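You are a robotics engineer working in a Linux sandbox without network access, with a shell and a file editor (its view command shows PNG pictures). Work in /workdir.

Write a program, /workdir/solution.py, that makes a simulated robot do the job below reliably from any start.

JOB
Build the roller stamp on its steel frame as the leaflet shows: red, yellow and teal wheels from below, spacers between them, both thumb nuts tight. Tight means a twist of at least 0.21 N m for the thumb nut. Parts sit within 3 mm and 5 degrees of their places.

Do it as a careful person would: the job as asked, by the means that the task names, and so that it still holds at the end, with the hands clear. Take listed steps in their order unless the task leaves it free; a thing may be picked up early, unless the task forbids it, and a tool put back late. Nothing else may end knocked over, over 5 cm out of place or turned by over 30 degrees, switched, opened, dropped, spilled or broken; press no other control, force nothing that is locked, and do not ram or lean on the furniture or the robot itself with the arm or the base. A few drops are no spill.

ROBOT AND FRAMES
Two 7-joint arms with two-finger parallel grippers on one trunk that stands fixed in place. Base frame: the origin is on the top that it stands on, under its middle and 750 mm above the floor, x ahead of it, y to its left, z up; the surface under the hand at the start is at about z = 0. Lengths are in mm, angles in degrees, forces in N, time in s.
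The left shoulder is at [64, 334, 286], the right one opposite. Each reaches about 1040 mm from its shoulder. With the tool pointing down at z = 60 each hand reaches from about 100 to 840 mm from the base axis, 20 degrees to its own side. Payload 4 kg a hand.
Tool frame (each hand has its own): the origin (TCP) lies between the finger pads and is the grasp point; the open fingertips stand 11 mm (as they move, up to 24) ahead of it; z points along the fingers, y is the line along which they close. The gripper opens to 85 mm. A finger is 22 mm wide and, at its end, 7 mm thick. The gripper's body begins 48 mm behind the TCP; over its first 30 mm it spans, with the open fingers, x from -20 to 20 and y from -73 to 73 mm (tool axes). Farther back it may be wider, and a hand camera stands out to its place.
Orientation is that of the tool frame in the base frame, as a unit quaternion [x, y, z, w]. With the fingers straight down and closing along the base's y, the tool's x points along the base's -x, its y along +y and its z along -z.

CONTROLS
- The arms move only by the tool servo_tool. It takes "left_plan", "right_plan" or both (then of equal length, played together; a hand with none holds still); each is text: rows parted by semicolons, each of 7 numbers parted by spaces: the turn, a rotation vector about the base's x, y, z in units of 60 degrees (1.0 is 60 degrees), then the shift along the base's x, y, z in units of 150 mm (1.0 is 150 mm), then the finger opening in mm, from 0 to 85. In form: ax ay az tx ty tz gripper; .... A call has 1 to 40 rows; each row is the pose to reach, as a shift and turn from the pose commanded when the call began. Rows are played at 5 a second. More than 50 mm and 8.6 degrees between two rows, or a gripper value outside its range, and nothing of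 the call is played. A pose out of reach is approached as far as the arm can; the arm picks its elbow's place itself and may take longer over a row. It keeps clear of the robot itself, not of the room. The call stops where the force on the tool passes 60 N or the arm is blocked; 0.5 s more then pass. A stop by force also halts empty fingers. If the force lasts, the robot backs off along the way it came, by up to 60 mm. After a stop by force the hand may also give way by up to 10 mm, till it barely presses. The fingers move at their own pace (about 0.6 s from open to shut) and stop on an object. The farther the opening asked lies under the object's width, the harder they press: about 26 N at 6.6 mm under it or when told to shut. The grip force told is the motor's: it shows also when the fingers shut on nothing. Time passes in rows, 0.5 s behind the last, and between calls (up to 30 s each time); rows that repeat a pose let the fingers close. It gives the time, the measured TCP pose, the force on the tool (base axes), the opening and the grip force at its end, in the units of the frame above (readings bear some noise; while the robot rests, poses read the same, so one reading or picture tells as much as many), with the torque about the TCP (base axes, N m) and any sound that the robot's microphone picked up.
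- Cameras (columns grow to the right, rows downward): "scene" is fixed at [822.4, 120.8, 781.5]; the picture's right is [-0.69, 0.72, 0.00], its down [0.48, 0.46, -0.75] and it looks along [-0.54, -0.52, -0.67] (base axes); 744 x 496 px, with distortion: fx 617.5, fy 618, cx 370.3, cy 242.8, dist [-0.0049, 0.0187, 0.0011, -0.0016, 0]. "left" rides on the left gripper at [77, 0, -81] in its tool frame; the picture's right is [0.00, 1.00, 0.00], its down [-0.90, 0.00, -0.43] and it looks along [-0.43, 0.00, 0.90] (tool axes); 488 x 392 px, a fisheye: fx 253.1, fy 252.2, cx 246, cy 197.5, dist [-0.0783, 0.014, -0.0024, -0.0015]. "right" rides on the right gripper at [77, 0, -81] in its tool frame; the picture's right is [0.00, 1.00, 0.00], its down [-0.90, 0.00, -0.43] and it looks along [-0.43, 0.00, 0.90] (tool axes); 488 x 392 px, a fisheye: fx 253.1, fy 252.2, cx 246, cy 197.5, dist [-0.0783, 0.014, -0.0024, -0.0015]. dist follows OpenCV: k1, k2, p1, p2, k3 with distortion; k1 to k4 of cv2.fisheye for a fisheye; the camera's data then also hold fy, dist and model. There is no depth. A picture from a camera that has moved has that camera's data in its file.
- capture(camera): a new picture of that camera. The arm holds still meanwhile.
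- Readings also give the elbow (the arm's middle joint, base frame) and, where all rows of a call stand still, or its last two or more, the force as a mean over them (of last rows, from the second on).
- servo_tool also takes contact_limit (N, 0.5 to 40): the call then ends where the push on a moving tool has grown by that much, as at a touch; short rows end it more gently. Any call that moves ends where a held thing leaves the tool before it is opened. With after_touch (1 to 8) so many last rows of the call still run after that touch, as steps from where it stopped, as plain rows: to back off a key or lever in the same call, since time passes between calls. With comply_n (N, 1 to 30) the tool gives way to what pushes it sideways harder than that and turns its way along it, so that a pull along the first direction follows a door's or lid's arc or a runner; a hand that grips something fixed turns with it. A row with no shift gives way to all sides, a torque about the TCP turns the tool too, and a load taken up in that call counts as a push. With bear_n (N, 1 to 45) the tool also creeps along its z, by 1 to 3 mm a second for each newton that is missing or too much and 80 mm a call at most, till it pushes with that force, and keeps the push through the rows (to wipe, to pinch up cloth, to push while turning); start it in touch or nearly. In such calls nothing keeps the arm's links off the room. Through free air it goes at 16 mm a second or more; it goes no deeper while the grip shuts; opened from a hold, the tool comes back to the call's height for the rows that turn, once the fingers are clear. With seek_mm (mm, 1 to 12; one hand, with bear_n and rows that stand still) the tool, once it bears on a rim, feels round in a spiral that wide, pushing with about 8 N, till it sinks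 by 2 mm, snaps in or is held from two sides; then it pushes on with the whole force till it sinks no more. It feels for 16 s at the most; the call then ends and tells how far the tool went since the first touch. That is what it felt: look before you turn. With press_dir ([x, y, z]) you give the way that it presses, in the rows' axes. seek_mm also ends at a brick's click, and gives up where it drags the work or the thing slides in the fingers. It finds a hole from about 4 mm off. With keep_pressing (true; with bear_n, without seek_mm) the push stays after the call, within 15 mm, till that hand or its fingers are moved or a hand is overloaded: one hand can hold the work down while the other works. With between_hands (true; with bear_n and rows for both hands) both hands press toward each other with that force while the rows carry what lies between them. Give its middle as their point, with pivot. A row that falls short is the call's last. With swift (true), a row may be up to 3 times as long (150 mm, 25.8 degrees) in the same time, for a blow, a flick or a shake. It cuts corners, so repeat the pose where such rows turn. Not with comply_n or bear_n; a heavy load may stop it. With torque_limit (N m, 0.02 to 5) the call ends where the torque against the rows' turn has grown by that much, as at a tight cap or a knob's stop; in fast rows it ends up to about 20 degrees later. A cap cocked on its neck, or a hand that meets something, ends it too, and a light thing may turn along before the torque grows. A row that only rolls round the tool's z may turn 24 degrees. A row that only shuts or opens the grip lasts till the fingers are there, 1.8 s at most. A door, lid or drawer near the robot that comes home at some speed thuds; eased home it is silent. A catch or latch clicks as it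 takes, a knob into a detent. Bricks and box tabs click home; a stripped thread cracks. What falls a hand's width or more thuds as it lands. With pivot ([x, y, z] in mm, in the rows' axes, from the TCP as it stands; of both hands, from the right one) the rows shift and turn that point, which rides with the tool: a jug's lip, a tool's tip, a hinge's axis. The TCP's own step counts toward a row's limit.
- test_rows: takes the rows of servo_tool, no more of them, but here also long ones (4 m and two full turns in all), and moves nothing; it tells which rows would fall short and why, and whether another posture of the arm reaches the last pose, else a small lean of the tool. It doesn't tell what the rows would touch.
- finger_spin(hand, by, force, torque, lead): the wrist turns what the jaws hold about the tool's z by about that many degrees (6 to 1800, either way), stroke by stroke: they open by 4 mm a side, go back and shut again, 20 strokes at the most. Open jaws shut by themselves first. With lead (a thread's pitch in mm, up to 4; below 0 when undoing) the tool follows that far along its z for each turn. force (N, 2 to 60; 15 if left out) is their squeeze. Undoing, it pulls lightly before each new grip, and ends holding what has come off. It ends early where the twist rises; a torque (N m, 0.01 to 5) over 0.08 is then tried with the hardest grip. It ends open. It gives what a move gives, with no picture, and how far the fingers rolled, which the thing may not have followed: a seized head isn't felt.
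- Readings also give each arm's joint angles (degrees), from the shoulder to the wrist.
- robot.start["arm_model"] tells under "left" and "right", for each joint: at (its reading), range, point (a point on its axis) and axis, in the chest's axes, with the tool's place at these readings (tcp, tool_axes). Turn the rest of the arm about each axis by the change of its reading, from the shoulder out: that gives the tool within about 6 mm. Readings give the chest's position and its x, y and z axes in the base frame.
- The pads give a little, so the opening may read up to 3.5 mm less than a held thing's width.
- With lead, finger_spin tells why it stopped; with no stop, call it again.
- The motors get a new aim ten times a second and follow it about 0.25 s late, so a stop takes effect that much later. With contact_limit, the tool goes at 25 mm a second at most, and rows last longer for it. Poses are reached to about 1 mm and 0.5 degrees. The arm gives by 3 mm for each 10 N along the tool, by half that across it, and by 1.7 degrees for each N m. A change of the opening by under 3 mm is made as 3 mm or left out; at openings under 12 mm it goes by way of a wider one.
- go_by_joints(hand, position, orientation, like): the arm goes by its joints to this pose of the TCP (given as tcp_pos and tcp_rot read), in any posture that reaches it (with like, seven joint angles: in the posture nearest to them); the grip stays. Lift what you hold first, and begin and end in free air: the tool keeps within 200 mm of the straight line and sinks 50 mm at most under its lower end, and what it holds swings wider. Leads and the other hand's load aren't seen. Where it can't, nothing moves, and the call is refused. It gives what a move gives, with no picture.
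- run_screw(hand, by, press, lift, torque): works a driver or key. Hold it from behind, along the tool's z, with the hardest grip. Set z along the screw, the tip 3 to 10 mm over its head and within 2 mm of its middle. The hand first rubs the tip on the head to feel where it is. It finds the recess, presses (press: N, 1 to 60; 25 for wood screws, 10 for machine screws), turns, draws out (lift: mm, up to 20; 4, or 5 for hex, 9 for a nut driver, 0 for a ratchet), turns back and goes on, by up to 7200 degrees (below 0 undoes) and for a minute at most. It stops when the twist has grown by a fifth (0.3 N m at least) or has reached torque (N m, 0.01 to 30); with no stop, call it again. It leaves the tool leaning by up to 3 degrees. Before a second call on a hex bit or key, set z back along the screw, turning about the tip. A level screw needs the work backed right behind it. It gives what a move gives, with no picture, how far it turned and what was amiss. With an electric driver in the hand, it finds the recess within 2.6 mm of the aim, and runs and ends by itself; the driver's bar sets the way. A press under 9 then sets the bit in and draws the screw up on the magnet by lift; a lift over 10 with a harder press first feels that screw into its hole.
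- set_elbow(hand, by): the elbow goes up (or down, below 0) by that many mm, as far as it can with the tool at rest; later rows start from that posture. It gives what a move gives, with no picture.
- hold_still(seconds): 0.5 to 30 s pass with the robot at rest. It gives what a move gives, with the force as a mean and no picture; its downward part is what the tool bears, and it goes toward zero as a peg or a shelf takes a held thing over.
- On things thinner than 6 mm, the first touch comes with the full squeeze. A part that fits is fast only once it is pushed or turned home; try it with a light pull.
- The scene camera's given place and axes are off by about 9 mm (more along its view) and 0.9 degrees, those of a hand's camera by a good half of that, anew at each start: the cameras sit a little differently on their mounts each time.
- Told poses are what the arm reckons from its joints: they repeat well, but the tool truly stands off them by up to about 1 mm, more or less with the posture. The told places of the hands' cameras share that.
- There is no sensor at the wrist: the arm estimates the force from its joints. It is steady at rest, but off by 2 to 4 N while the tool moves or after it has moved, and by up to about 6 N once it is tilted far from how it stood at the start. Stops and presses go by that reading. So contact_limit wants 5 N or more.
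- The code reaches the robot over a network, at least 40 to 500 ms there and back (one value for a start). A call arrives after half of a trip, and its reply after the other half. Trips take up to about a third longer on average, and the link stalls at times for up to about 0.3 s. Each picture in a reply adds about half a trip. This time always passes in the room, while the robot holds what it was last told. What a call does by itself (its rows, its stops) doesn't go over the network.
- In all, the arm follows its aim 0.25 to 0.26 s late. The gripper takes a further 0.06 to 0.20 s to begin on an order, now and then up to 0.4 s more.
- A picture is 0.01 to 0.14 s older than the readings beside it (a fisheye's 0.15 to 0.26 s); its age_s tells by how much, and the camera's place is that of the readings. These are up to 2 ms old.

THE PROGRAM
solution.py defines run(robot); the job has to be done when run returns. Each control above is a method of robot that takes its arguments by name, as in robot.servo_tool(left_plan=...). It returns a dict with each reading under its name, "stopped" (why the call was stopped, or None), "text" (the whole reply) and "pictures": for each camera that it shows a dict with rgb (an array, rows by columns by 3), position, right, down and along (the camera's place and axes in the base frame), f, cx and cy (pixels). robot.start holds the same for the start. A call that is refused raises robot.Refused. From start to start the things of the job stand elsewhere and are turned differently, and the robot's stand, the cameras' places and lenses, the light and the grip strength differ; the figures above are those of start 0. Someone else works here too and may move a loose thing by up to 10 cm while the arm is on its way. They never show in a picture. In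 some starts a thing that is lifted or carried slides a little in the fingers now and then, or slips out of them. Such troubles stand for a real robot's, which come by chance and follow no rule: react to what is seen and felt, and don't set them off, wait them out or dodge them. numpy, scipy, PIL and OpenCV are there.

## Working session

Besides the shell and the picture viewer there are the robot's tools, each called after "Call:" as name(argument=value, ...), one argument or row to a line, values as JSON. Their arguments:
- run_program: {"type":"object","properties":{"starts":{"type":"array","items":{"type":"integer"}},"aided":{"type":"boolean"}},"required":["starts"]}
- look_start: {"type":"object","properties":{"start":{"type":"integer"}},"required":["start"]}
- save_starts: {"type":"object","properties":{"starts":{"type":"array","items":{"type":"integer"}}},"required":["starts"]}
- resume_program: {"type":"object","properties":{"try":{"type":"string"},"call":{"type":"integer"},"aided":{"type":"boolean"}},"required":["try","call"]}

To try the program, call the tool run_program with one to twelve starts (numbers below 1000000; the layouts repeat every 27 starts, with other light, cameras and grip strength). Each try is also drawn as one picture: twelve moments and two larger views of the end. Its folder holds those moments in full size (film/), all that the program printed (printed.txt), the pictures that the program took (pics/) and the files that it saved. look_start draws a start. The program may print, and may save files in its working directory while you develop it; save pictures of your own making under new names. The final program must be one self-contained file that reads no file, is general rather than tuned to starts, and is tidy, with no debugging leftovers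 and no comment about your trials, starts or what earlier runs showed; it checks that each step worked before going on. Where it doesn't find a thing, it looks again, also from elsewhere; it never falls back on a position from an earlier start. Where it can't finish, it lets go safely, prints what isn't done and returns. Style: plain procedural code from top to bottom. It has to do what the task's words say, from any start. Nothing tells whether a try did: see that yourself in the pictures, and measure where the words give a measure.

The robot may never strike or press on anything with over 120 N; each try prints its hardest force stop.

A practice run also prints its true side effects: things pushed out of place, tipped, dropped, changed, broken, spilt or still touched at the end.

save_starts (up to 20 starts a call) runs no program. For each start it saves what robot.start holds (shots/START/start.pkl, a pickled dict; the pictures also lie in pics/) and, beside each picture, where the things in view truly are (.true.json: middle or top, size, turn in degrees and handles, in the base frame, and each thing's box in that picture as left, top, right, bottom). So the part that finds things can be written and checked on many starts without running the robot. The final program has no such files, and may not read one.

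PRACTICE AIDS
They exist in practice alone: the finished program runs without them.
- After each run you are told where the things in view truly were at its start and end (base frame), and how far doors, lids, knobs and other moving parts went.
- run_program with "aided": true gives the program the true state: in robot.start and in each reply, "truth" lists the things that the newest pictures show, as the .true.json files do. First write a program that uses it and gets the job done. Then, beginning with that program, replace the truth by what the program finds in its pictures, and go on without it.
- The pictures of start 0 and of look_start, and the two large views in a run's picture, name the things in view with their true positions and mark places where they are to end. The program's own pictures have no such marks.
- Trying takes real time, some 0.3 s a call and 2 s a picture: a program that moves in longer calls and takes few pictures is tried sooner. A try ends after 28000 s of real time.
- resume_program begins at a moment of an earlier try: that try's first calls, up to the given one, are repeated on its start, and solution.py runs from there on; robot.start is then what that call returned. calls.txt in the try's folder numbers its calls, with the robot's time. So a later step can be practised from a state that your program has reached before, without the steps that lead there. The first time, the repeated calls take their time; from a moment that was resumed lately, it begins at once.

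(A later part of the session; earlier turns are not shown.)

```bash
cd /workdir && wc -l parts/*.py && cat parts/1_geo.py parts/2_shapes.py
```

```text
  164 parts/1_geo.py
  162 parts/2_shapes.py
  178 parts/3_fit.py
  264 parts/4_find.py
  259 parts/5_move.py
  186 parts/6_plan.py
  362 parts/7_job.py
 1575 total
"""Builds the roller stamp: red, yellow and teal wheels with spacers between them on the axle, the ink
roller, the handle, the cheek plate and two thumb nuts. Lengths are in mm and angles in degrees."""
from collections import Counter
from functools import lru_cache
from itertools import takewhile

import cv2
import numpy as np
from scipy.ndimage import binary_fill_holes
from scipy.spatial.transform import Rotation

UP = np.array([0.0, 0.0, 1.0])


# ---------------------------------------------------------------- poses, as 4 x 4 matrices

def pose_of(place=(0, 0, 0), turn=(0, 0, 0)):
    pose = np.eye(4)
    pose[:3, :3] = cv2.Rodrigues(np.radians(np.array(turn, float)))[0]
    pose[:3, 3] = place
    return pose


def level(x, y, z, yaw=0.0):
    return pose_of((x, y, z), (0, 0, yaw))


def shifted(pose, by):
    moved = pose.copy()
    moved[:3, 3] += by
    return moved


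def raised(pose, height):
    return shifted(pose, height * UP)


def turned(pose, turn):
    """The pose turned where it stands, by a rotation vector in the base's axes."""
    moved = pose_of(turn=turn) @ pose
    moved[:3, 3] = pose[:3, 3]
    return moved


def inverse(pose):
    return np.linalg.inv(pose)


def carried(pose, points):
    return np.asarray(points, float) @ pose[:3, :3].T + pose[:3, 3]


def turn_between(first, second):
    return Rotation.from_matrix(second[:3, :3] @ first[:3, :3].T).as_rotvec(degrees=True)


def offset_of(first, second):
    """How far two poses are apart, and by how much they are turned against each other."""
    return np.linalg.norm(second[:3, 3] - first[:3, 3]), np.linalg.norm(turn_between(first, second))


def turn_onto(first, second):
    """The smallest turn that brings one direction onto another."""
    axis = np.cross(first, second)
    return unit(axis) * np.degrees(np.arctan2(np.linalg.norm(axis), np.dot(first, second)))


def yaw_of(pose):
    return np.degrees(np.arctan2(pose[1, 0], pose[0, 0]))


def tilt_of(pose):
    return np.degrees(np.arccos(min(1, abs(pose[2, 2]))))


def heading(angle):
    return np.array([np.cos(np.radians(angle)), np.sin(np.radians(angle)), 0])


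def wrapped(angle):
    return (angle + 180) % 360 - 180


def unit(vectors):
    return vectors / (np.linalg.norm(vectors, axis=-1, keepdims=True) + 1e-12)


def apart(first, second):
    return np.linalg.norm(first[:2, 3] - second[:2, 3])


def grid(*axes):
    return np.stack(np.meshgrid(*axes, indexing='ij'), -1).reshape(-1, len(axes)).astype(float)


def circle(radius, z=0.0, count=16):
    return np.array([radius * heading(angle) + z * UP for angle in np.arange(count) * 360 / count])


# ---------------------------------------------------------------- solids

def box(middle, half):
    return {'round': False, 'pose': pose_of(middle), 'half': np.array(half, float)}


def rod(middle, radius, half, turn=(0, 0, 0)):
    return {'round': True, 'pose': pose_of(middle, turn), 'half': np.array([radius, radius, half], float)}


def placed(solids, pose):
    return [dict(solid, pose=pose @ solid['pose']) for solid in solids]


def local_to(solid, points):
    return (points - solid['pose'][:3, 3]) @ solid['pose'][:3, :3]


def clearance(points, solids):
    """The least distance of the points from the solids; below 0 where one is inside."""
    least, low, high = 60.0, points.min(0, initial=1e4), points.max(0, initial=-1e4)
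    for solid in solids:
        middle, reach = solid['pose'][:3, 3], np.abs(solid['pose'][:3, :3]) @ solid['half']
        if max((low - middle - reach).max(), (middle - reach - high).max()) >= max(least, 0):
            continue
        local = np.abs(local_to(solid, points))
        if solid['round']:
            local[:, :2] = np.hypot(local[:, :1], local[:, 1:2]) * [1, 0] - [0, 1e3]
        out = local - solid['half']
        least = min(least, np.min(np.linalg.norm(np.maximum(out, 0), axis=1) + np.minimum(out.max(1), 0)))
    return least


def hidden(points, eye, solids, shrink=0.15):
    """Which points have one of the solids between them and the eye."""
    if len(points) == 0 or not solids:
        return np.zeros(len(points), bool)
    poses, half = np.array([s['pose'] for s in solids]), np.array([s['half'] for s in solids]) - shrink
    sights, middles = unit(points - eye), poses[:, :3, 3] - eye
    near = np.max(middles @ sights.T, 1) ** 2 > np.sum(middles ** 2 - half ** 2, 1)
    poses, half, rounds = poses[near], half[near, None], np.array([s['round'] for s in solids])[near, None]
    start = (points - poses[:, None, :3, 3]) @ poses[:, :3, :3]
    way = (eye - points) @ poses[:, :3, :3] + 1e-9
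    first, second = (-half - start) / way, (half - start) / way
    enter, leave = np.minimum(first, second), np.maximum(first, second)
    (x, y), (dx, dy) = start.transpose(2, 0, 1)[:2], way.transpose(2, 0, 1)[:2]
    a, b = dx * dx + dy * dy, x * dx + y * dy
    root = np.sqrt(np.maximum(b * b - a * (x * x + y * y - half[..., 0] ** 2), 0))
    enters = np.maximum(np.where(rounds, (-b - root) / a, np.maximum(enter[..., 0], enter[..., 1])), enter[..., 2])
    leaves = np.minimum(np.where(rounds, (-b + root) / a, np.minimum(leave[..., 0], leave[..., 1])), leave[..., 2])
    return np.any(np.maximum(enters, 0) < np.minimum(leaves, 1), 0)


def skin_of(solid, step=7.0):
    """Points on the surface of a solid."""
    spans = [np.linspace(-half, half, int(2 * half / step) + 2) for half in solid['half']]
    if solid['round']:
        radius = solid['half'][0]
        points = np.concatenate([circle(radius, z, int(6.3 * radius / step) + 4) for z in spans[2]])
    else:
        points = grid(*spans)
        points = points[np.any(np.abs(points) > solid['half'] - 1e-6, 1)]
    return carried(solid['pose'], points)


# ---------------------------------------------------------------- the parts of the kit

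AXLE, PIN, DOWEL, STUD = -54.0, -13.5, 26.0, 58.0     # places of the posts along the frame
POST_TOPS = {AXLE: 78.0, PIN: 66.0, DOWEL: 27.5, STUD: 78.0}
BOARD_TOP, RAIL_TOP = 8.0, 17.0
ON_ITS_SIDE = (90, 0, 0)
GREYS, WOOD = (-80, 280), (15, 45, 0.18, 0.6)

# The leaflet's steps: the part, its middle along and above the frame, and the top of the post that it meets first.
STEPS = [('red wheel', AXLE, 11, 78), ('spacer', AXLE, 21.5, 78), ('yellow wheel', AXLE, 32, 78),
         ('spacer', AXLE, 42.5, 78), ('teal wheel', AXLE, 53, 78), ('ink roller', PIN, 31.5, 66),
         ('handle', (DOWEL + STUD) / 2, 32.25, 78), ('cheek plate', 0, 62.5, 78),
         ('thumb nut', STUD, 80, 78), ('thumb nut', AXLE, 80, 78)]
NUT_HOME = 72.3     # the middle of a nut that is screwed down
PITCH, TWIST = 1.25, 0.4        # the nuts' thread, and the twist in N m that leaves them tight with a margin
KIT = ['red wheel', 'yellow wheel', 'teal wheel', 'blue wheel', 'ink roller', 'cheek plate', 'frame', 'handle',
       'thumb nut', 'thumb nut', 'spacer', 'spacer']


def circle_edge(x, z, radius, facing, rim=False):
    """Rows of point, tangent and the normals of the two faces that meet there."""
    out = circle(1, count=int(max(20, 2.6 * radius)))
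    face = np.tile(facing * UP, (len(out), 1))
    return np.stack([out * radius + (x, 0, z), np.cross(UP, out), face, out if rim else face], 1)


def box_edges(solid):
    edges, half, axes = [], solid['half'], np.eye(3)
    for k in np.flatnonzero(half >= 5):
        i, j = (k + 1) % 3, (k + 2) % 3
        for a, b, s in grid((-1, 1), (-1, 1), np.linspace(2 - half[k], half[k] - 2, int(min(half[k] / 1.5, 45)))):
            point = solid['pose'][:3, 3] + s * axes[k] + a * half[i] * axes[i] + b * half[j] * axes[j]
            edges.append([point, axes[k], a * axes[i], b * axes[j]])
    return np.array(edges)


def outline(half=None, circles=()):
    """A face's outline from above: complex points and the squares of their tangents."""
    points, tangents = [], []
    for x, radius in circles:
        out = np.exp(2j * np.pi * np.linspace(0, 1, int(8 * max(radius, 8)), endpoint=False))
        points.append(x + radius * out)
        tangents.append(-out ** 2)
    for along, across, way in ((*half, 1), (*half[::-1], 1j)) if half else ():
        points.append(way * (grid(np.arange(-along, along, 0.8), (-across, across)) @ [1, 1j]))
        tangents.append(np.full(len(points[-1]), way ** 2))
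    return np.concatenate(points), np.concatenate(tangents)


def rest(middle, face, lines, turns=(0,), turn=(0, 0, 0)):
    """A way to lie: heights of the origin and of the outlined face, and the yaws with the same outline."""
    return {'pose': pose_of((0, 0, middle), turn), 'face': face, 'outline': lines, 'turns': turns}


def form(solids, circles=(), spots=np.zeros((0, 3)), colour=(0, 0, 0, 0), rests=(), twins=(np.eye(4),)):
    """Solids and edges of a part, spots with their range of hue and saturation, and the turns that keep its look."""
    return {'solids': solids, 'spots': spots, 'colours': np.tile(colour, (len(spots), 1)), 'rests': rests,
            'edges': np.concatenate([box_edges(s) for s in solids if not s['round']] + list(circles)),
            'skin': np.concatenate([skin_of(solid) for solid in solids]), 'twins': twins, 'round': len(twins) > 2,
            'core': np.concatenate([skin_of(dict(solid, half=solid['half'] - 2.4)) for solid in solids])}


def ring_form(radius, half, marks, coloured, colour, hub=0.0):
    """A round part with circles marked on its faces, the last of which is a hub if it stands out."""
    solids = [rod((0, 0, 0), radius, half - hub)] + [rod((0, 0, 0), marks[-1], half)] * bool(hub)
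    circles = [circle_edge(0, s * half, r, s) for r in marks for s in (1, -1)]
    circles += [circle_edge(0, s * (half - hub), radius, s, True) for s in (1, -1)]
    spots = [circle(coloured, s * (half - hub)) for s in (1, -1)]
    rests = [rest(half, 2 * half, outline(circles=[(0, r) for r in (*marks, radius)]))]
    if half > radius:
        spots += [circle(radius, s * half / 2) for s in (1, -1)]
        rests.append(rest(radius, radius, outline((radius, half - hub)), turn=ON_ITS_SIDE))
    twins = [pose_of(turn=(flip, 0, 0)) @ level(0, 0, 0, yaw) for flip in (0, 180) for yaw in range(0, 360, 15)]
    return form(solids, circles, np.concatenate(spots), colour, rests, twins)


def frame_form():
    posts = [rod((x, 0, (top + 4) / 2), 3.85, (top - 6) / 2) for x, top in POST_TOPS.items()]
    circles = [circle_edge(x, z, r, 1) for x, top in POST_TOPS.items() for z, r in ((5, 3.9), (top, 2.9))]
    return form([box((0, 0, 2.5), (71.6, 23.5, 2.5))] + posts, circles, grid(np.linspace(-64, 64, 9), (-15, 15), (5,)),
                (*GREYS, 0, 0.22), [rest(0, 5, outline((71.6, 23.5)), (0, 180))])


def handle_form():
    grip = [rod((x, 0, 0), radius, half, (0, 90, 0))
            for x, radius, half in ((39, 8.4, 7), (52, 10.6, 6), (78, 12.7, 20), (103, 10.5, 6))]
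    circles = [circle_edge(x, s * 27.25, 4.75, s) for x in (-16, 16) for s in (1, -1)]
    spots = [grid((-26, 0, 26), (-8, 8), (-27.25, 27.25)), grid((-20, 0, 20), (-14, 14), (-14, 14))]
    spots += [circle(12.7, x, 8)[:, ::-1] for x in (64, 74, 84, 94)]
    return form([box((0, 0, 0), (32, 14, 27.25))] + grip, circles, np.concatenate(spots), (12, 48, 0.17, 0.8),
                [rest(27.25, 54.5, outline((32, 14), [(-16, 4.75), (16, 4.75)]), (0, 180)),
                 rest(14, 28, outline((32, 27.25)), (0, 180), ON_ITS_SIDE)], [np.eye(4), pose_of(turn=(180, 0, 0))])


def plate_form():
    circles = [circle_edge(x, s * 3, 4.85, s) for x in (AXLE, PIN, STUD) for s in (1, -1)]
    return form([box((0, 0, 0), (72, 24, 3))], circles, grid((-66, -34, 4, 22, 40), (-12, 0, 12), (-3, 3)),
                (*GREYS, 0, 0.26), [rest(3, 6, outline((72, 24)), (0, 180))])


FORMS = {
    'frame': frame_form(),
    'red wheel': ring_form(26, 6, (4.2, 24.7), 8, (-18, 14, 0.25, 1)),
    'yellow wheel': ring_form(26, 6, (4.2, 24.7), 8, (37, 62, 0.3, 1)),
    'teal wheel': ring_form(26, 6, (4.2, 24.7), 8, (155, 200, 0.2, 1)),
    'blue wheel': ring_form(26, 6, (4.2, 24.7), 8, (208, 240, 0.22, 1)),
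    'spacer': ring_form(12, 4.5, (4.1,), 8, (*GREYS, 0, 0.24)),
    'ink roller': ring_form(13.85, 26.5, (4.2, 8.3), 11.3, (230, 280, 0.25, 1), 1.0),
    'handle': handle_form(),
    'cheek plate': plate_form(),
    'thumb nut': ring_form(14.7, 7, (3.9,), 9.5, (33, 70, 0.2, 1)),
    'board': form([box((0, 0, 0), (105, 135, 4))]),
    'rails': form([box((x, 0, -7.5), (5, 38, 4.5)) for x in (-45, 45)]),
}


def assembly_form(steps):
    """The form of the frame with the parts of these steps on it."""
    whole = frame_form()
    for kind, along, height, _ in steps:
        part, place = FORMS[kind], np.array([along, 0, height])
        whole['solids'] += placed(part['solids'], pose_of(place))
        whole['edges'] = np.concatenate([whole['edges'], part['edges'] + np.outer((1, 0, 0, 0), place)])
        for key, shift in (('skin', place), ('spots', place), ('colours', 0)):
            whole[key] = np.concatenate([whole[key], part[key] + shift])
        if kind == 'cheek plate':
            whole['rests'][0]['face'] = height + 3
    return whole


# ---------------------------------------------------------------- the robot and its table

SHOULDERS = {'left': np.array([60.0, 330.0, 286.0]), 'right': np.array([60.0, -330.0, 286.0])}
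UPPER_ARM, FOREARM, WRIST = 420.8, 314.3, 309.4
COLUMNS = [rod((60, y, 170), 47, 170) for y in (330, -330)] + [rod((0, 0, 30), 56, 30), rod((0, 0, 400), 45, 400)]
RIGHT_ELBOW_ROOM = [rod((60, -335, 430), 56, 90)]       # where the left hand would meet the right upper arm
BENCH = np.array([[20.0, -860.0], [425.0, 90.0]])       # the part of the table that both hands can look over


def finger_reach(opening):
    """How far the fingertips stand ahead of the TCP."""
    return np.sqrt(57.15 ** 2 - (opening / 2 - 6.2) ** 2) - 33.15


def gripper_solids(opening):
    tip, side = finger_reach(opening), opening / 2
    solids = [box((0, 0, -70), (21, 34, 22))]
    for s in (-1, 1):
        solids += [box((0, s * (side + 4), tip - 19), (11, 4, 19)), box((0, s * (side + 9), tip - 24), (9, 5, 12)),
                   box((0, s * (side + 13), tip - 36), (14, 7, 10)),
                   box((0, s * (side + 16), tip - 48), (19.5, 15, 9)),
                   box((0, s * (side / 4 + 38), -66), (19.5, 21, 26))]
    return solids


@lru_cache(None)
def hand_skin(opening):
    """Points all over the gripper, its camera and the wrist, in the tool's axes."""
    behind = [box((62, 0, -93), (36, 22, 22)), rod((0, 0, -125), 43, 35), rod((0, 0, -240), 48, 80)]
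    return np.concatenate([skin_of(solid) for solid in gripper_solids(opening)] + [skin_of(s, 12) for s in behind])
```

```bash
cd /workdir && cat parts/3_fit.py parts/4_find.py
```

```text
# ---------------------------------------------------------------- the hand cameras

MOUNTS = {'left': np.eye(4), 'right': np.eye(4)}        # how each camera sits off its told place


def view_of(picture, hand, tool, opening):
    """A picture with its camera's data and a mask of where the hand leaves the sight free."""
    told = np.eye(4)
    told[:3, :3] = Rotation.from_matrix(np.transpose([picture[k] for k in ('right', 'down', 'along')])).as_matrix()
    told[:3, 3] = picture['position']
    view = {'hand': hand, 'told': told, 'image': cv2.GaussianBlur(np.asarray(picture['rgb'], np.float32), (0, 0), 0.6),
            'bend': [*picture['dist'][::-1], 1], 'focal': np.array([picture['f'], picture['fy']]),
            'centre': np.array([picture['cx'], picture['cy']])}
    rows, columns = np.indices(view['image'].shape[:2])
    view['free'] = np.hypot(columns - picture['cx'], rows - picture['cy']) < 0.94 * picture['f']
    view['free'][:3] = view['free'][-3:] = view['free'][:, :3] = view['free'][:, -3:] = False
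    return masked(view, placed(gripper_solids(opening), tool))


def masked(view, solids):
    """The view without what these solids cover."""
    cover = np.zeros(view['free'].shape, np.uint8)
    for solid in solids:
        cv2.fillConvexPoly(cover, cv2.convexHull(np.int32(np.rint(pixels_of(view, skin_of(solid, 10))))), 1)
    return dict(view, free=view['free'] & (cv2.dilate(cover, np.ones((7, 7))) == 0))


def camera_of(view):
    return view['told'] @ MOUNTS[view['hand']]


def pixels_of(view, points):
    local = carried(inverse(camera_of(view)), points)
    across = np.hypot(local[..., 0], local[..., 1]) + 1e-9
    angle = np.arctan2(across, local[..., 2])
    bent = angle * np.polyval(view['bend'], np.minimum(angle, 1.2) ** 2)
    return local[..., :2] * (bent / across)[..., None] * view['focal'] + view['centre']


def in_sight(view, points, solids=()):
    """Which points are in the picture and not behind the fingers or the solids."""
    columns, rows = np.clip(pixels_of(view, points), 0, np.array(view['free'].shape[::-1]) - 1).astype(int).T
    seen = view['free'][rows, columns]
    seen[seen] = ~hidden(points[seen], camera_of(view)[:3, 3], solids, -0.8)
    return seen


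def sampled(image, pixels):
    rows = pixels.reshape(len(pixels), -1, 2).astype(np.float32)
    return cv2.remap(image, rows, None, cv2.INTER_LINEAR).reshape(*pixels.shape[:-1], -1)


# ---------------------------------------------------------------- fitting parts to the edges in pictures

THINGS = []     # all that is known to lie on the table: kind and pose of each
BOARDS = []     # the wooden boards under them
BUILT = []      # the steps whose parts are on the frame and count as a part of it


def form_of(thing):
    return FORMS[thing['kind']]


def solids_of(*things):
    return [solid for thing in things for solid in placed(form_of(thing)['solids'], thing['pose'])]


def skin_at(thing, pose=None):
    return carried(thing['pose'] if pose is None else pose, form_of(thing)['skin'])


def all_but(*skipped):
    return [thing for thing in THINGS if not any(thing is other for other in skipped)]


def neighbours(item, skipped=()):
    """The other things that are near enough to hide or touch this one."""
    return [thing for thing in all_but(item, *skipped) if apart(thing['pose'], item['pose']) < 190]


def visible_edges(view, item, others):
    """Points and tangents of the edges and outlines of a part that this view shows."""
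    eye = carried(inverse(item['pose']), camera_of(view)[:3, 3])
    edges, solids = form_of(item)['edges'], form_of(item)['solids']
    sight = unit(eye - edges[:, 0])
    found = [edges[np.maximum(np.sum(sight * edges[:, 2], 1), np.sum(sight * edges[:, 3], 1)) > 0.12, :2]]
    for solid in solids:
        (x, y, _), (radius, _, half) = local_to(solid, eye), solid['half']
        if solid['round'] and half > 6.5 and np.hypot(x, y) > 1.5 * radius:
            along = np.outer(np.linspace(1.5 - half, half - 1.5, int(half / 1.2)), UP)
            for angle in np.degrees(np.arctan2(y, x) + np.arccos(radius / np.hypot(x, y)) * np.array([-1, 1])):
                line = carried(solid['pose'], along + radius * heading(angle))
                found.append(np.stack([line, np.tile(solid['pose'][:3, 2], (len(line), 1))], 1))
    found = np.concatenate(found)
    found = found[in_sight(view, carried(item['pose'], found[:, 0]), others)]
    found = found[~hidden(found[:, 0], eye, solids)]
    return carried(item['pose'], found[:, 0]), found[:, 1] @ item['pose'][:3, :3].T


def edge_offsets(view, points, tangents, reach):
    """Searches across each edge: its offset in pixels, a weight for its contrast, and pixels moved per mm."""
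    pixels = pixels_of(view, points)
    slope = (pixels_of(view, points[:, None] + 0.1 * np.eye(3)) - pixels[:, None]) / 0.1
    along = unit(np.einsum('nk,nkj->nj', tangents, slope))
    across = along[:, ::-1] * [1, -1]
    steps = np.arange(-np.ceil(reach) - 1.5, np.ceil(reach) + 1.6, 0.5)
    line = pixels[:, None] + steps[:, None] * across[:, None]
    profile = sum(sampled(view['image'], line + s * along[:, None]) for s in (-1, 0, 1)) / 3
    rise = np.linalg.norm(profile[:, 4:] - profile[:, :-4], axis=2)
    middle, before, after = rise[:, 1:-1], rise[:, :-2], rise[:, 2:]
    peaks = np.sqrt(middle) * (middle >= before) * (middle >= after) * np.exp(-0.5 * (steps[3:-3] / reach) ** 2)
    best, rows = peaks.argmax(1), np.arange(len(points))
    a, b, c = before[rows, best], middle[rows, best], after[rows, best]
    offset = steps[3:-3][best] + 0.25 * np.clip((c - a) / np.maximum(2 * b - a - c, 1e-6), -1, 1)
    light = np.linalg.norm(profile[rows, best + 3], axis=1)
    contrast = (peaks[rows, best] > 0) * np.maximum(b - 2.5, 0) / (light + 40)
    return offset, contrast ** 2 / (contrast ** 2 + 0.06 ** 2), np.einsum('nj,nkj->nk', across, slope)


def fit(items, views, give, reaches=(5, 3, 2, 1.3), axes=np.eye(3), skipped=(), mounts_too=False):
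    """Moves each item onto its edges in the views, and if asked the cameras' mounts too.

    give says how far an item may be off, along and about the axes. Sets 'match' (0 to 1) and 'shown'."""
    hands = list(MOUNTS)
    spread = np.concatenate([np.tile(give, len(items)), np.tile(mounts_too * np.array([5, 5, 5, 0.8, 0.8, 0.8]), 2)])
    prior, moved = 1 / np.maximum(spread, 1e-4) ** 2, np.zeros(len(spread))
    for item in items:
        item['match'], item['shown'] = 0.0, 0
    for reach in reaches:
        terms = []
        for k, item in enumerate(items):
            others = solids_of(*neighbours(item, skipped))
            for view in views:
                points, tangents = visible_edges(view, item, others)
                if len(points) == 0:
                    continue
                offset, weight, slope = edge_offsets(view, points, tangents, reach)
                row, camera = np.zeros((len(points), len(spread))), camera_of(view)
                for slot, origin, ways in ((k, item['pose'][:3, 3], axes),
                                           (len(items) + hands.index(view['hand']), camera[:3, 3], -camera[:3, :3])):
                    row[:, 6 * slot:6 * slot + 6] = np.hstack([slope @ ways,
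                                                               np.radians(np.cross(points - origin, slope)) @ ways])
                terms.append((row, offset, weight, np.full(len(row), k)))
        if not terms:
            return
        rows, offsets, weights, owners = map(np.concatenate, zip(*terms))
        step = np.zeros(len(spread))
        for scale in np.array([1, 0.6, 0.35, 0.25, 0.25]) * max(reach, 1.8):
            trust = weights / (1 + ((offsets - rows @ step) / scale) ** 2) ** 2
            step = np.linalg.solve(rows.T @ (rows * trust[:, None]) + np.diag(prior),
                                   rows.T @ (trust * offsets) - prior * moved)
        moved += step
        agree, steps = weights * np.exp(-0.5 * ((offsets - rows @ step) / 0.7) ** 2), step.reshape(-1, 2, 3)
        for k, item in enumerate(items):
            item['pose'] = turned(shifted(item['pose'], axes @ steps[k, 0]), axes @ steps[k, 1])
            item['shown'] = int(np.sum(owners == k))
            item['match'] = np.sum(agree[owners == k]) / (item['shown'] + 5)
        for hand, (shift, turn) in zip(hands, steps[-2:]) if mounts_too else ():
            MOUNTS[hand] = MOUNTS[hand] @ pose_of(shift, turn)


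def has_colour(colours, ranges):
    hue, saturation, _ = cv2.cvtColor(colours[None].astype(np.float32), cv2.COLOR_RGB2HSV)[0].T
    low, high, least, most = np.transpose(ranges)
    return ((hue - low) % 360 <= high - low) & (saturation >= least) & (saturation <= most)


def likeness(item, views, skipped=()):
    """The share of a part's spots in sight that have its colour; those lost in glare count in part."""
    spots, others, right = carried(item['pose'], form_of(item)['spots']), solids_of(*neighbours(item, skipped)), []
    for view in views:
        seen = in_sight(view, spots, others) & ~hidden(spots, camera_of(view)[:3, 3], solids_of(item))
        if seen.any():
            colours = sampled(view['image'], pixels_of(view, spots[seen]))
            right.extend(np.maximum(has_colour(colours, form_of(item)['colours'][seen]), 0.6 * (colours.max(1) > 230)))
    return np.mean(right) if right else 0.0


# ---------------------------------------------------------------- finding parts

FLAT = (9, 9, 0, 0, 0, 9)           # how far a part may be off when it rests flat,
LOOSE = (9, 9, 5, 8, 8, 9)          # when it may lean on something,
UPRIGHT = (0, 0, 5, 0, 0, 0)        # when it is somewhere along its post,
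CAUGHT = (9, 9, 5, 0, 8, 9)         # and when it may hang on one post by its end
SURE = 0.4                          # the quality from which a part counts as seen


def edge_field(views, height, scale, area):
    """The edges' directions on a level plane, as squared complex tangents averaged over the views."""
    xs, ys = (np.arange(low, high, 4 * scale) + 1.5 * scale for low, high in area.T)
    points, total = grid(xs, ys, (height,)), np.zeros((3, 4 * len(xs), 4 * len(ys)), np.float32)
    for view in views:
        eye = camera_of(view)[:3, 3]
        seen = in_sight(view, points) & (unit(eye - points)[:, 2] > 0.5)
        if not seen.any():
            continue
        coarse = np.float32(np.column_stack([pixels_of(view, points), seen])).reshape(len(xs), len(ys), 3)
        fine = cv2.resize(coarse, None, fx=4, fy=4)
        soft = cv2.GaussianBlur(view['image'], (0, 0), 0.3 * scale * view['focal'][0] / (eye[2] - height))
        image, seen, ones = sampled(soft, fine[..., :2]), fine[..., 2] > 0.99, np.ones((1, 3))
        dx, dy = (cv2.Sobel(image, -1, k, 1 - k, ksize=1, scale=0.5) for k in (0, 1))
        xx, xy, yy, light = (cv2.transform(a * b, ones) for a, b in ((dx, dx), (dx, dy), (dy, dy), (image, image)))
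        weight = seen / (xx + yy + (0.035 * (np.sqrt(light) + 40)) ** 2)
        total += [weight * (yy - xx), weight * -2 * xy, seen]
    return total[:2] / (total[2] + 0.3)


def outline_peaks(way, views, floor, area, count):
    """Poses on this floor where the outline of a resting part stands out."""
    points, tangents = way['outline']
    radius = np.abs(points).max()
    scale = max(1.4, radius / 34)
    field, size = edge_field(views, floor + way['face'], scale, area), int(radius / scale) + 2
    yaws = [0] if np.abs(np.mean(points ** 4)) < 1 else np.arange(0, 180, np.degrees(1.6 * scale / radius))
    best, best_yaw = np.zeros(field.shape[1:], np.float32), np.zeros(field.shape[1:])
    for yaw in yaws:
        spin, kernel = np.exp(1j * np.radians(yaw)), np.zeros((2 * size + 1, 2 * size + 1), complex)
        cells = points * spin / scale
        np.add.at(kernel, (np.rint(cells.real).astype(int) + size, np.rint(cells.imag).astype(int) + size),
                  tangents * spin ** 2 / len(points))
        score = sum(cv2.filter2D(plane, -1, part, borderType=cv2.BORDER_CONSTANT)
                    for plane, part in zip(field, (kernel.real, kernel.imag)))
        best_yaw[score > best], best = yaw, np.maximum(best, score)
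    peaks = np.argwhere((best > 0.12) & (best == cv2.dilate(best, np.ones((7, 7)))))
    peaks = sorted(peaks, key=lambda cell: -best[tuple(cell)])[:count]
    return [level(*(area[0] + scale * cell), floor, best_yaw[tuple(cell)] + turn) @ way['pose']
            for cell in peaks for turn in way['turns']]


def covers(board, points, margin=0.0):
    """Which points lie over a board at this pose."""
    return np.all(np.abs(carried(inverse(board), points)[:, :2]) < FORMS['board']['solids'][0]['half'][:2] + margin, 1)


def calibrate(items, views, reaches):
    fit(items, views, FLAT, reaches, mounts_too=True)


def find_boards(views):
    """Finds the two boards as the board-sized patches with the most wood, and sets the cameras' mounts by them."""
    xs, ys = (np.arange(low - 40, high + 40, 4.0) for low, high in BENCH.T)
    points, around = grid(xs, ys, (BOARD_TOP,)), 4 * grid(np.arange(-44, 45), np.arange(-44, 45), (0,))
    wood, count = np.zeros((2, len(xs), len(ys)))
    for view in views:
        seen = in_sight(view, points).reshape(wood.shape)
        colours = sampled(view['image'], pixels_of(view, points).reshape(*wood.shape, 2)).reshape(-1, 3)
        wood += seen * (has_colour(colours, WOOD).reshape(wood.shape) - 0.4)
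        count += seen
    wood = np.where(binary_fill_holes(wood > 0), 0.6, wood / (count + 0.1))
    mounts, boards = dict(MOUNTS), []
    for _ in range(2):
        options, trials = [], []
        for yaw in range(0, 180, 2):
            kernel = covers(level(0, 0, 0, yaw), around).reshape(89, 89)
            score = cv2.filter2D(wood, -1, kernel / kernel.sum(), borderType=cv2.BORDER_CONSTANT)
            options.append((score.max(), yaw, score.argmax()))
        crosswise = [option for option in options if 50 < abs(option[1] - max(options)[1]) < 130]
        for _, yaw, cell in (max(options), max(crosswise)):
            trials.append({'kind': 'board', 'pose': level(*points[cell, :2], BOARD_TOP / 2, yaw)})
            calibrate(trials[-1:], views, (14, 12, 9, 7, 5, 3, 2))
            MOUNTS.update(mounts)
        boards.append(max(trials, key=lambda board: board['match']))
        wood[covers(boards[-1]['pose'], points).reshape(wood.shape)] = -1
    calibrate(boards, views, (14, 12, 9, 7, 5, 5, 3, 3, 2, 2))
    BOARDS[:] = [board for board in boards if board['match'] > 0.3]


def floors_at(kind, pose=None):
    """The heights on which a part may rest, anywhere or at this pose."""
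    near, inside = (pose is None or any(covers(board['pose'], pose[None, :3, 3], margin)[0] for board in BOARDS)
                    for margin in (25, -12))
    on_board = [BOARD_TOP, RAIL_TOP] if kind == 'cheek plate' else [BOARD_TOP]
    return [0.0] * (pose is None or not inside) + on_board * bool(near)


def solids_near(item, skipped=()):
    return solids_of(*[thing for thing in neighbours(item, skipped)
                       if (item['kind'], thing['kind']) != ('cheek plate', 'rails')])


def overlaps(item, skipped=()):
    """Whether a part reaches into another thing, so that it can't be where it seems to be."""
    return clearance(carried(item['pose'], form_of(item)['core']), solids_near(item, skipped)) < -0.5


def laid_flat(item, skipped=()):
    """The part resting flat on a floor near its pose, or None if it can't."""
    pose = item['pose']
    for way in form_of(item)['rests']:
        up = pose[:3, :3] @ way['pose'][2, :3]
        turn = turn_onto(up * np.sign(up[2]), UP)
        rise = min((floor + way['pose'][2, 3] - pose[2, 3] for floor in floors_at(item['kind'], pose)), key=abs)
        lying = dict(item, flat=True, pose=raised(turned(pose, turn), rise))
        if np.linalg.norm(turn) < 20 and abs(rise) < 9 and not overlaps(lying, (item, *skipped)):
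            return lying
    return None


def propped(item, skipped=()):
    """Whether there is something that the part could lean on: a board's edge or another thing."""
    skin = skin_at(item)
    return clearance(skin, solids_near(item, skipped)) < 4 \
        or any(0 < covers(board['pose'], skin, 1).mean() < 1 for board in BOARDS)


def rate(item, views, skipped=()):
    evidence = np.interp(item['shown'], (0, 40, 300), (0, 1, 1.2))
    item['quality'] = item['match'] * evidence * min(1, 0.2 + likeness(item, views, skipped))
    return item


def fitted(item, views, give, reaches, skipped=(), axes=np.eye(3)):
    """A copy of the item that is fitted to the views and rated."""
    trial, skipped = dict(item), (item, *skipped)
    fit([trial], views, give, reaches, axes, skipped)
    return rate(trial, views, skipped)


def best_of(items):
    return max(items, key=lambda item: item['quality'], default=None)


def known(kind):
    return [thing for thing in THINGS if thing['kind'] == kind]


def seat_of(step):
    return known('frame')[0]['pose'] @ pose_of((step[1], 0, step[2]))


def step_due(kind):
    """The next step to be done, if it takes a part of this kind and the frame is known."""
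    return next((step for step in STEPS[len(BUILT):][:1] if step[0] == kind and known('frame')), None)


def on_post(step, views, skipped=()):
    """The most likely place of a step's part along its post."""
    poses = [raised(seat_of(step), rise) for rise in np.arange(0, step[3] - step[2] + 12, 4)]
    trials = [fitted({'kind': step[0], 'flat': True, 'pose': pose}, views, UPRIGHT, (3,), skipped) for pose in poses]
    trials = [fitted(trial, views, UPRIGHT, (2.5, 2), skipped) for trial in (trials[0], best_of(trials))]
    give, reaches = (CAUGHT, (3, 2, 1.3)) if step[0] == 'cheek plate' else (FLAT, (2, 1.3))
    return best_of([fitted(trial, views, give, reaches, skipped, seat_of(step)[:3, :3]) for trial in trials])


def refined(item, views, skipped=()):
    """A fitted copy of a resting part: flat, unless it has something to lean on and the views show that it does."""
    skipped, step = (item, *skipped), step_due(item['kind'])
    if step and apart(item['pose'], seat_of(step)) < 5:
        threaded = on_post(step, views, skipped)
        if threaded['quality'] >= SURE:
            return threaded
    if item['kind'] == 'frame' and BUILT:
        return fitted(dict(item, flat=True), views, FLAT, (5, 4, 3, 2, 1.3), skipped)
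    leaning = fitted(dict(item, flat=False), views, LOOSE if len(views) > 1 else FLAT, (5, 4, 3, 2, 1.3), skipped)
    lying = laid_flat(leaning, skipped)
    if lying is None:
        return dict(leaning, quality=0) if overlaps(leaning, skipped) else leaning
    lying = fitted(lying, views, FLAT, (4, 2.5, 1.3), skipped)
    leans = offset_of(lying['pose'], leaning['pose'])[1] > 2.5 and propped(leaning, skipped)
    return leaning if leans and leaning['quality'] > 1.08 * lying['quality'] else lying


def search(kind, views, area=BENCH, skipped=()):
    """The most likely part of this kind in the views that isn't one of the things known, or None."""
    items, taken = [], solids_of(*[thing for thing in all_but(*skipped) if thing['kind'] != 'rails'])
    for way in FORMS[kind]['rests']:
        for floor in floors_at(kind):
            for pose in outline_peaks(way, views, floor, area, 12):
                item = {'kind': kind, 'pose': pose}
                if floor in floors_at(kind, pose) and clearance(pose[:3, 3] + np.outer((0, 4), UP), taken) > 0 \
                        and likeness(item, views, skipped) > 0.35:
                    items.append(fitted(item, views, FLAT, (2.5,), skipped))
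    items = [refined(item, views, skipped) for item in sorted(items, key=lambda item: -item['quality'])[:4]]
    if step_due(kind):
        items.append(on_post(step_due(kind), views, skipped))
    return best_of(items)


def twin_near(item, like):
    """Of the poses in which the item looks the same, the one that is turned least against a given pose."""
    pose = item['pose']
    if form_of(item)['round']:
        axis = pose[:3, 2] * np.copysign(1, pose[:3, 2] @ like[:3, 2])
        return shifted(turned(like, turn_onto(like[:3, 2], axis)), pose[:3, 3] - like[:3, 3])
    return min((pose @ twin for twin in form_of(item)['twins']), key=lambda twin: offset_of(twin, like)[1])


def area_around(thing):
    return np.clip(thing['pose'][:2, 3] + [[-170], [170]], BENCH[0] - 30, BENCH[1] + 50)


def follow(thing, views, skipped=()):
    """Looks for a known thing at its place and around it, and tells whether it is there."""
    seen, other = refined(thing, views, skipped), search(thing['kind'], views, area_around(thing), (thing, *skipped))
    if other is not None and other['quality'] > 1.1 * seen['quality']:
        seen = other
    if seen['quality'] < SURE:
        return False
    thing.update(seen, pose=twin_near(seen, thing['pose']))
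    return True


def notice_moves(part, views, skipped=()):
    """Looks whether another thing has been moved near a part, and notes its new place if so."""
    for thing in neighbours(part, skipped):
        if thing['kind'] in KIT and fitted(thing, views, FLAT, (3, 2), skipped)['quality'] < SURE:
            found = search(thing['kind'], views, area_around(part), (thing, *skipped))
            if found and found['quality'] > 1.5 * SURE and 6 < apart(found['pose'], thing['pose']) < 120:
                thing.update(found)
                return True
    return False


def forget(thing):
    THINGS[:] = all_but(thing)


def missing():
    return list((Counter(KIT) - Counter([step[0] for step in BUILT] + [t['kind'] for t in THINGS])).elements())


def well_shown(thing, views):
    """Whether one of the views has most of the thing in sight, from above."""
    skin = skin_at(thing)
    return any(in_sight(view, skin).mean() > 0.85 and unit(camera_of(view)[:3, 3] - skin.mean(0))[2] > 0.7
               for view in views)


def take_stock(views):
    """Checks the known things that the views show well, and looks for those that are missing."""
    for thing in list(THINGS):
        if thing['kind'] in KIT and well_shown(thing, views) and not follow(thing, views):
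            forget(thing)
    for kind in missing():
        item = search(kind, views)
        if item is not None and item['quality'] >= SURE:
            THINGS.append(item)
    for plate in known('cheek plate'):
        if not known('rails') and plate['flat'] and abs(plate['pose'][2, 3] - RAIL_TOP - 3) < 1:
            THINGS.append({'kind': 'rails', 'pose': plate['pose']})
```

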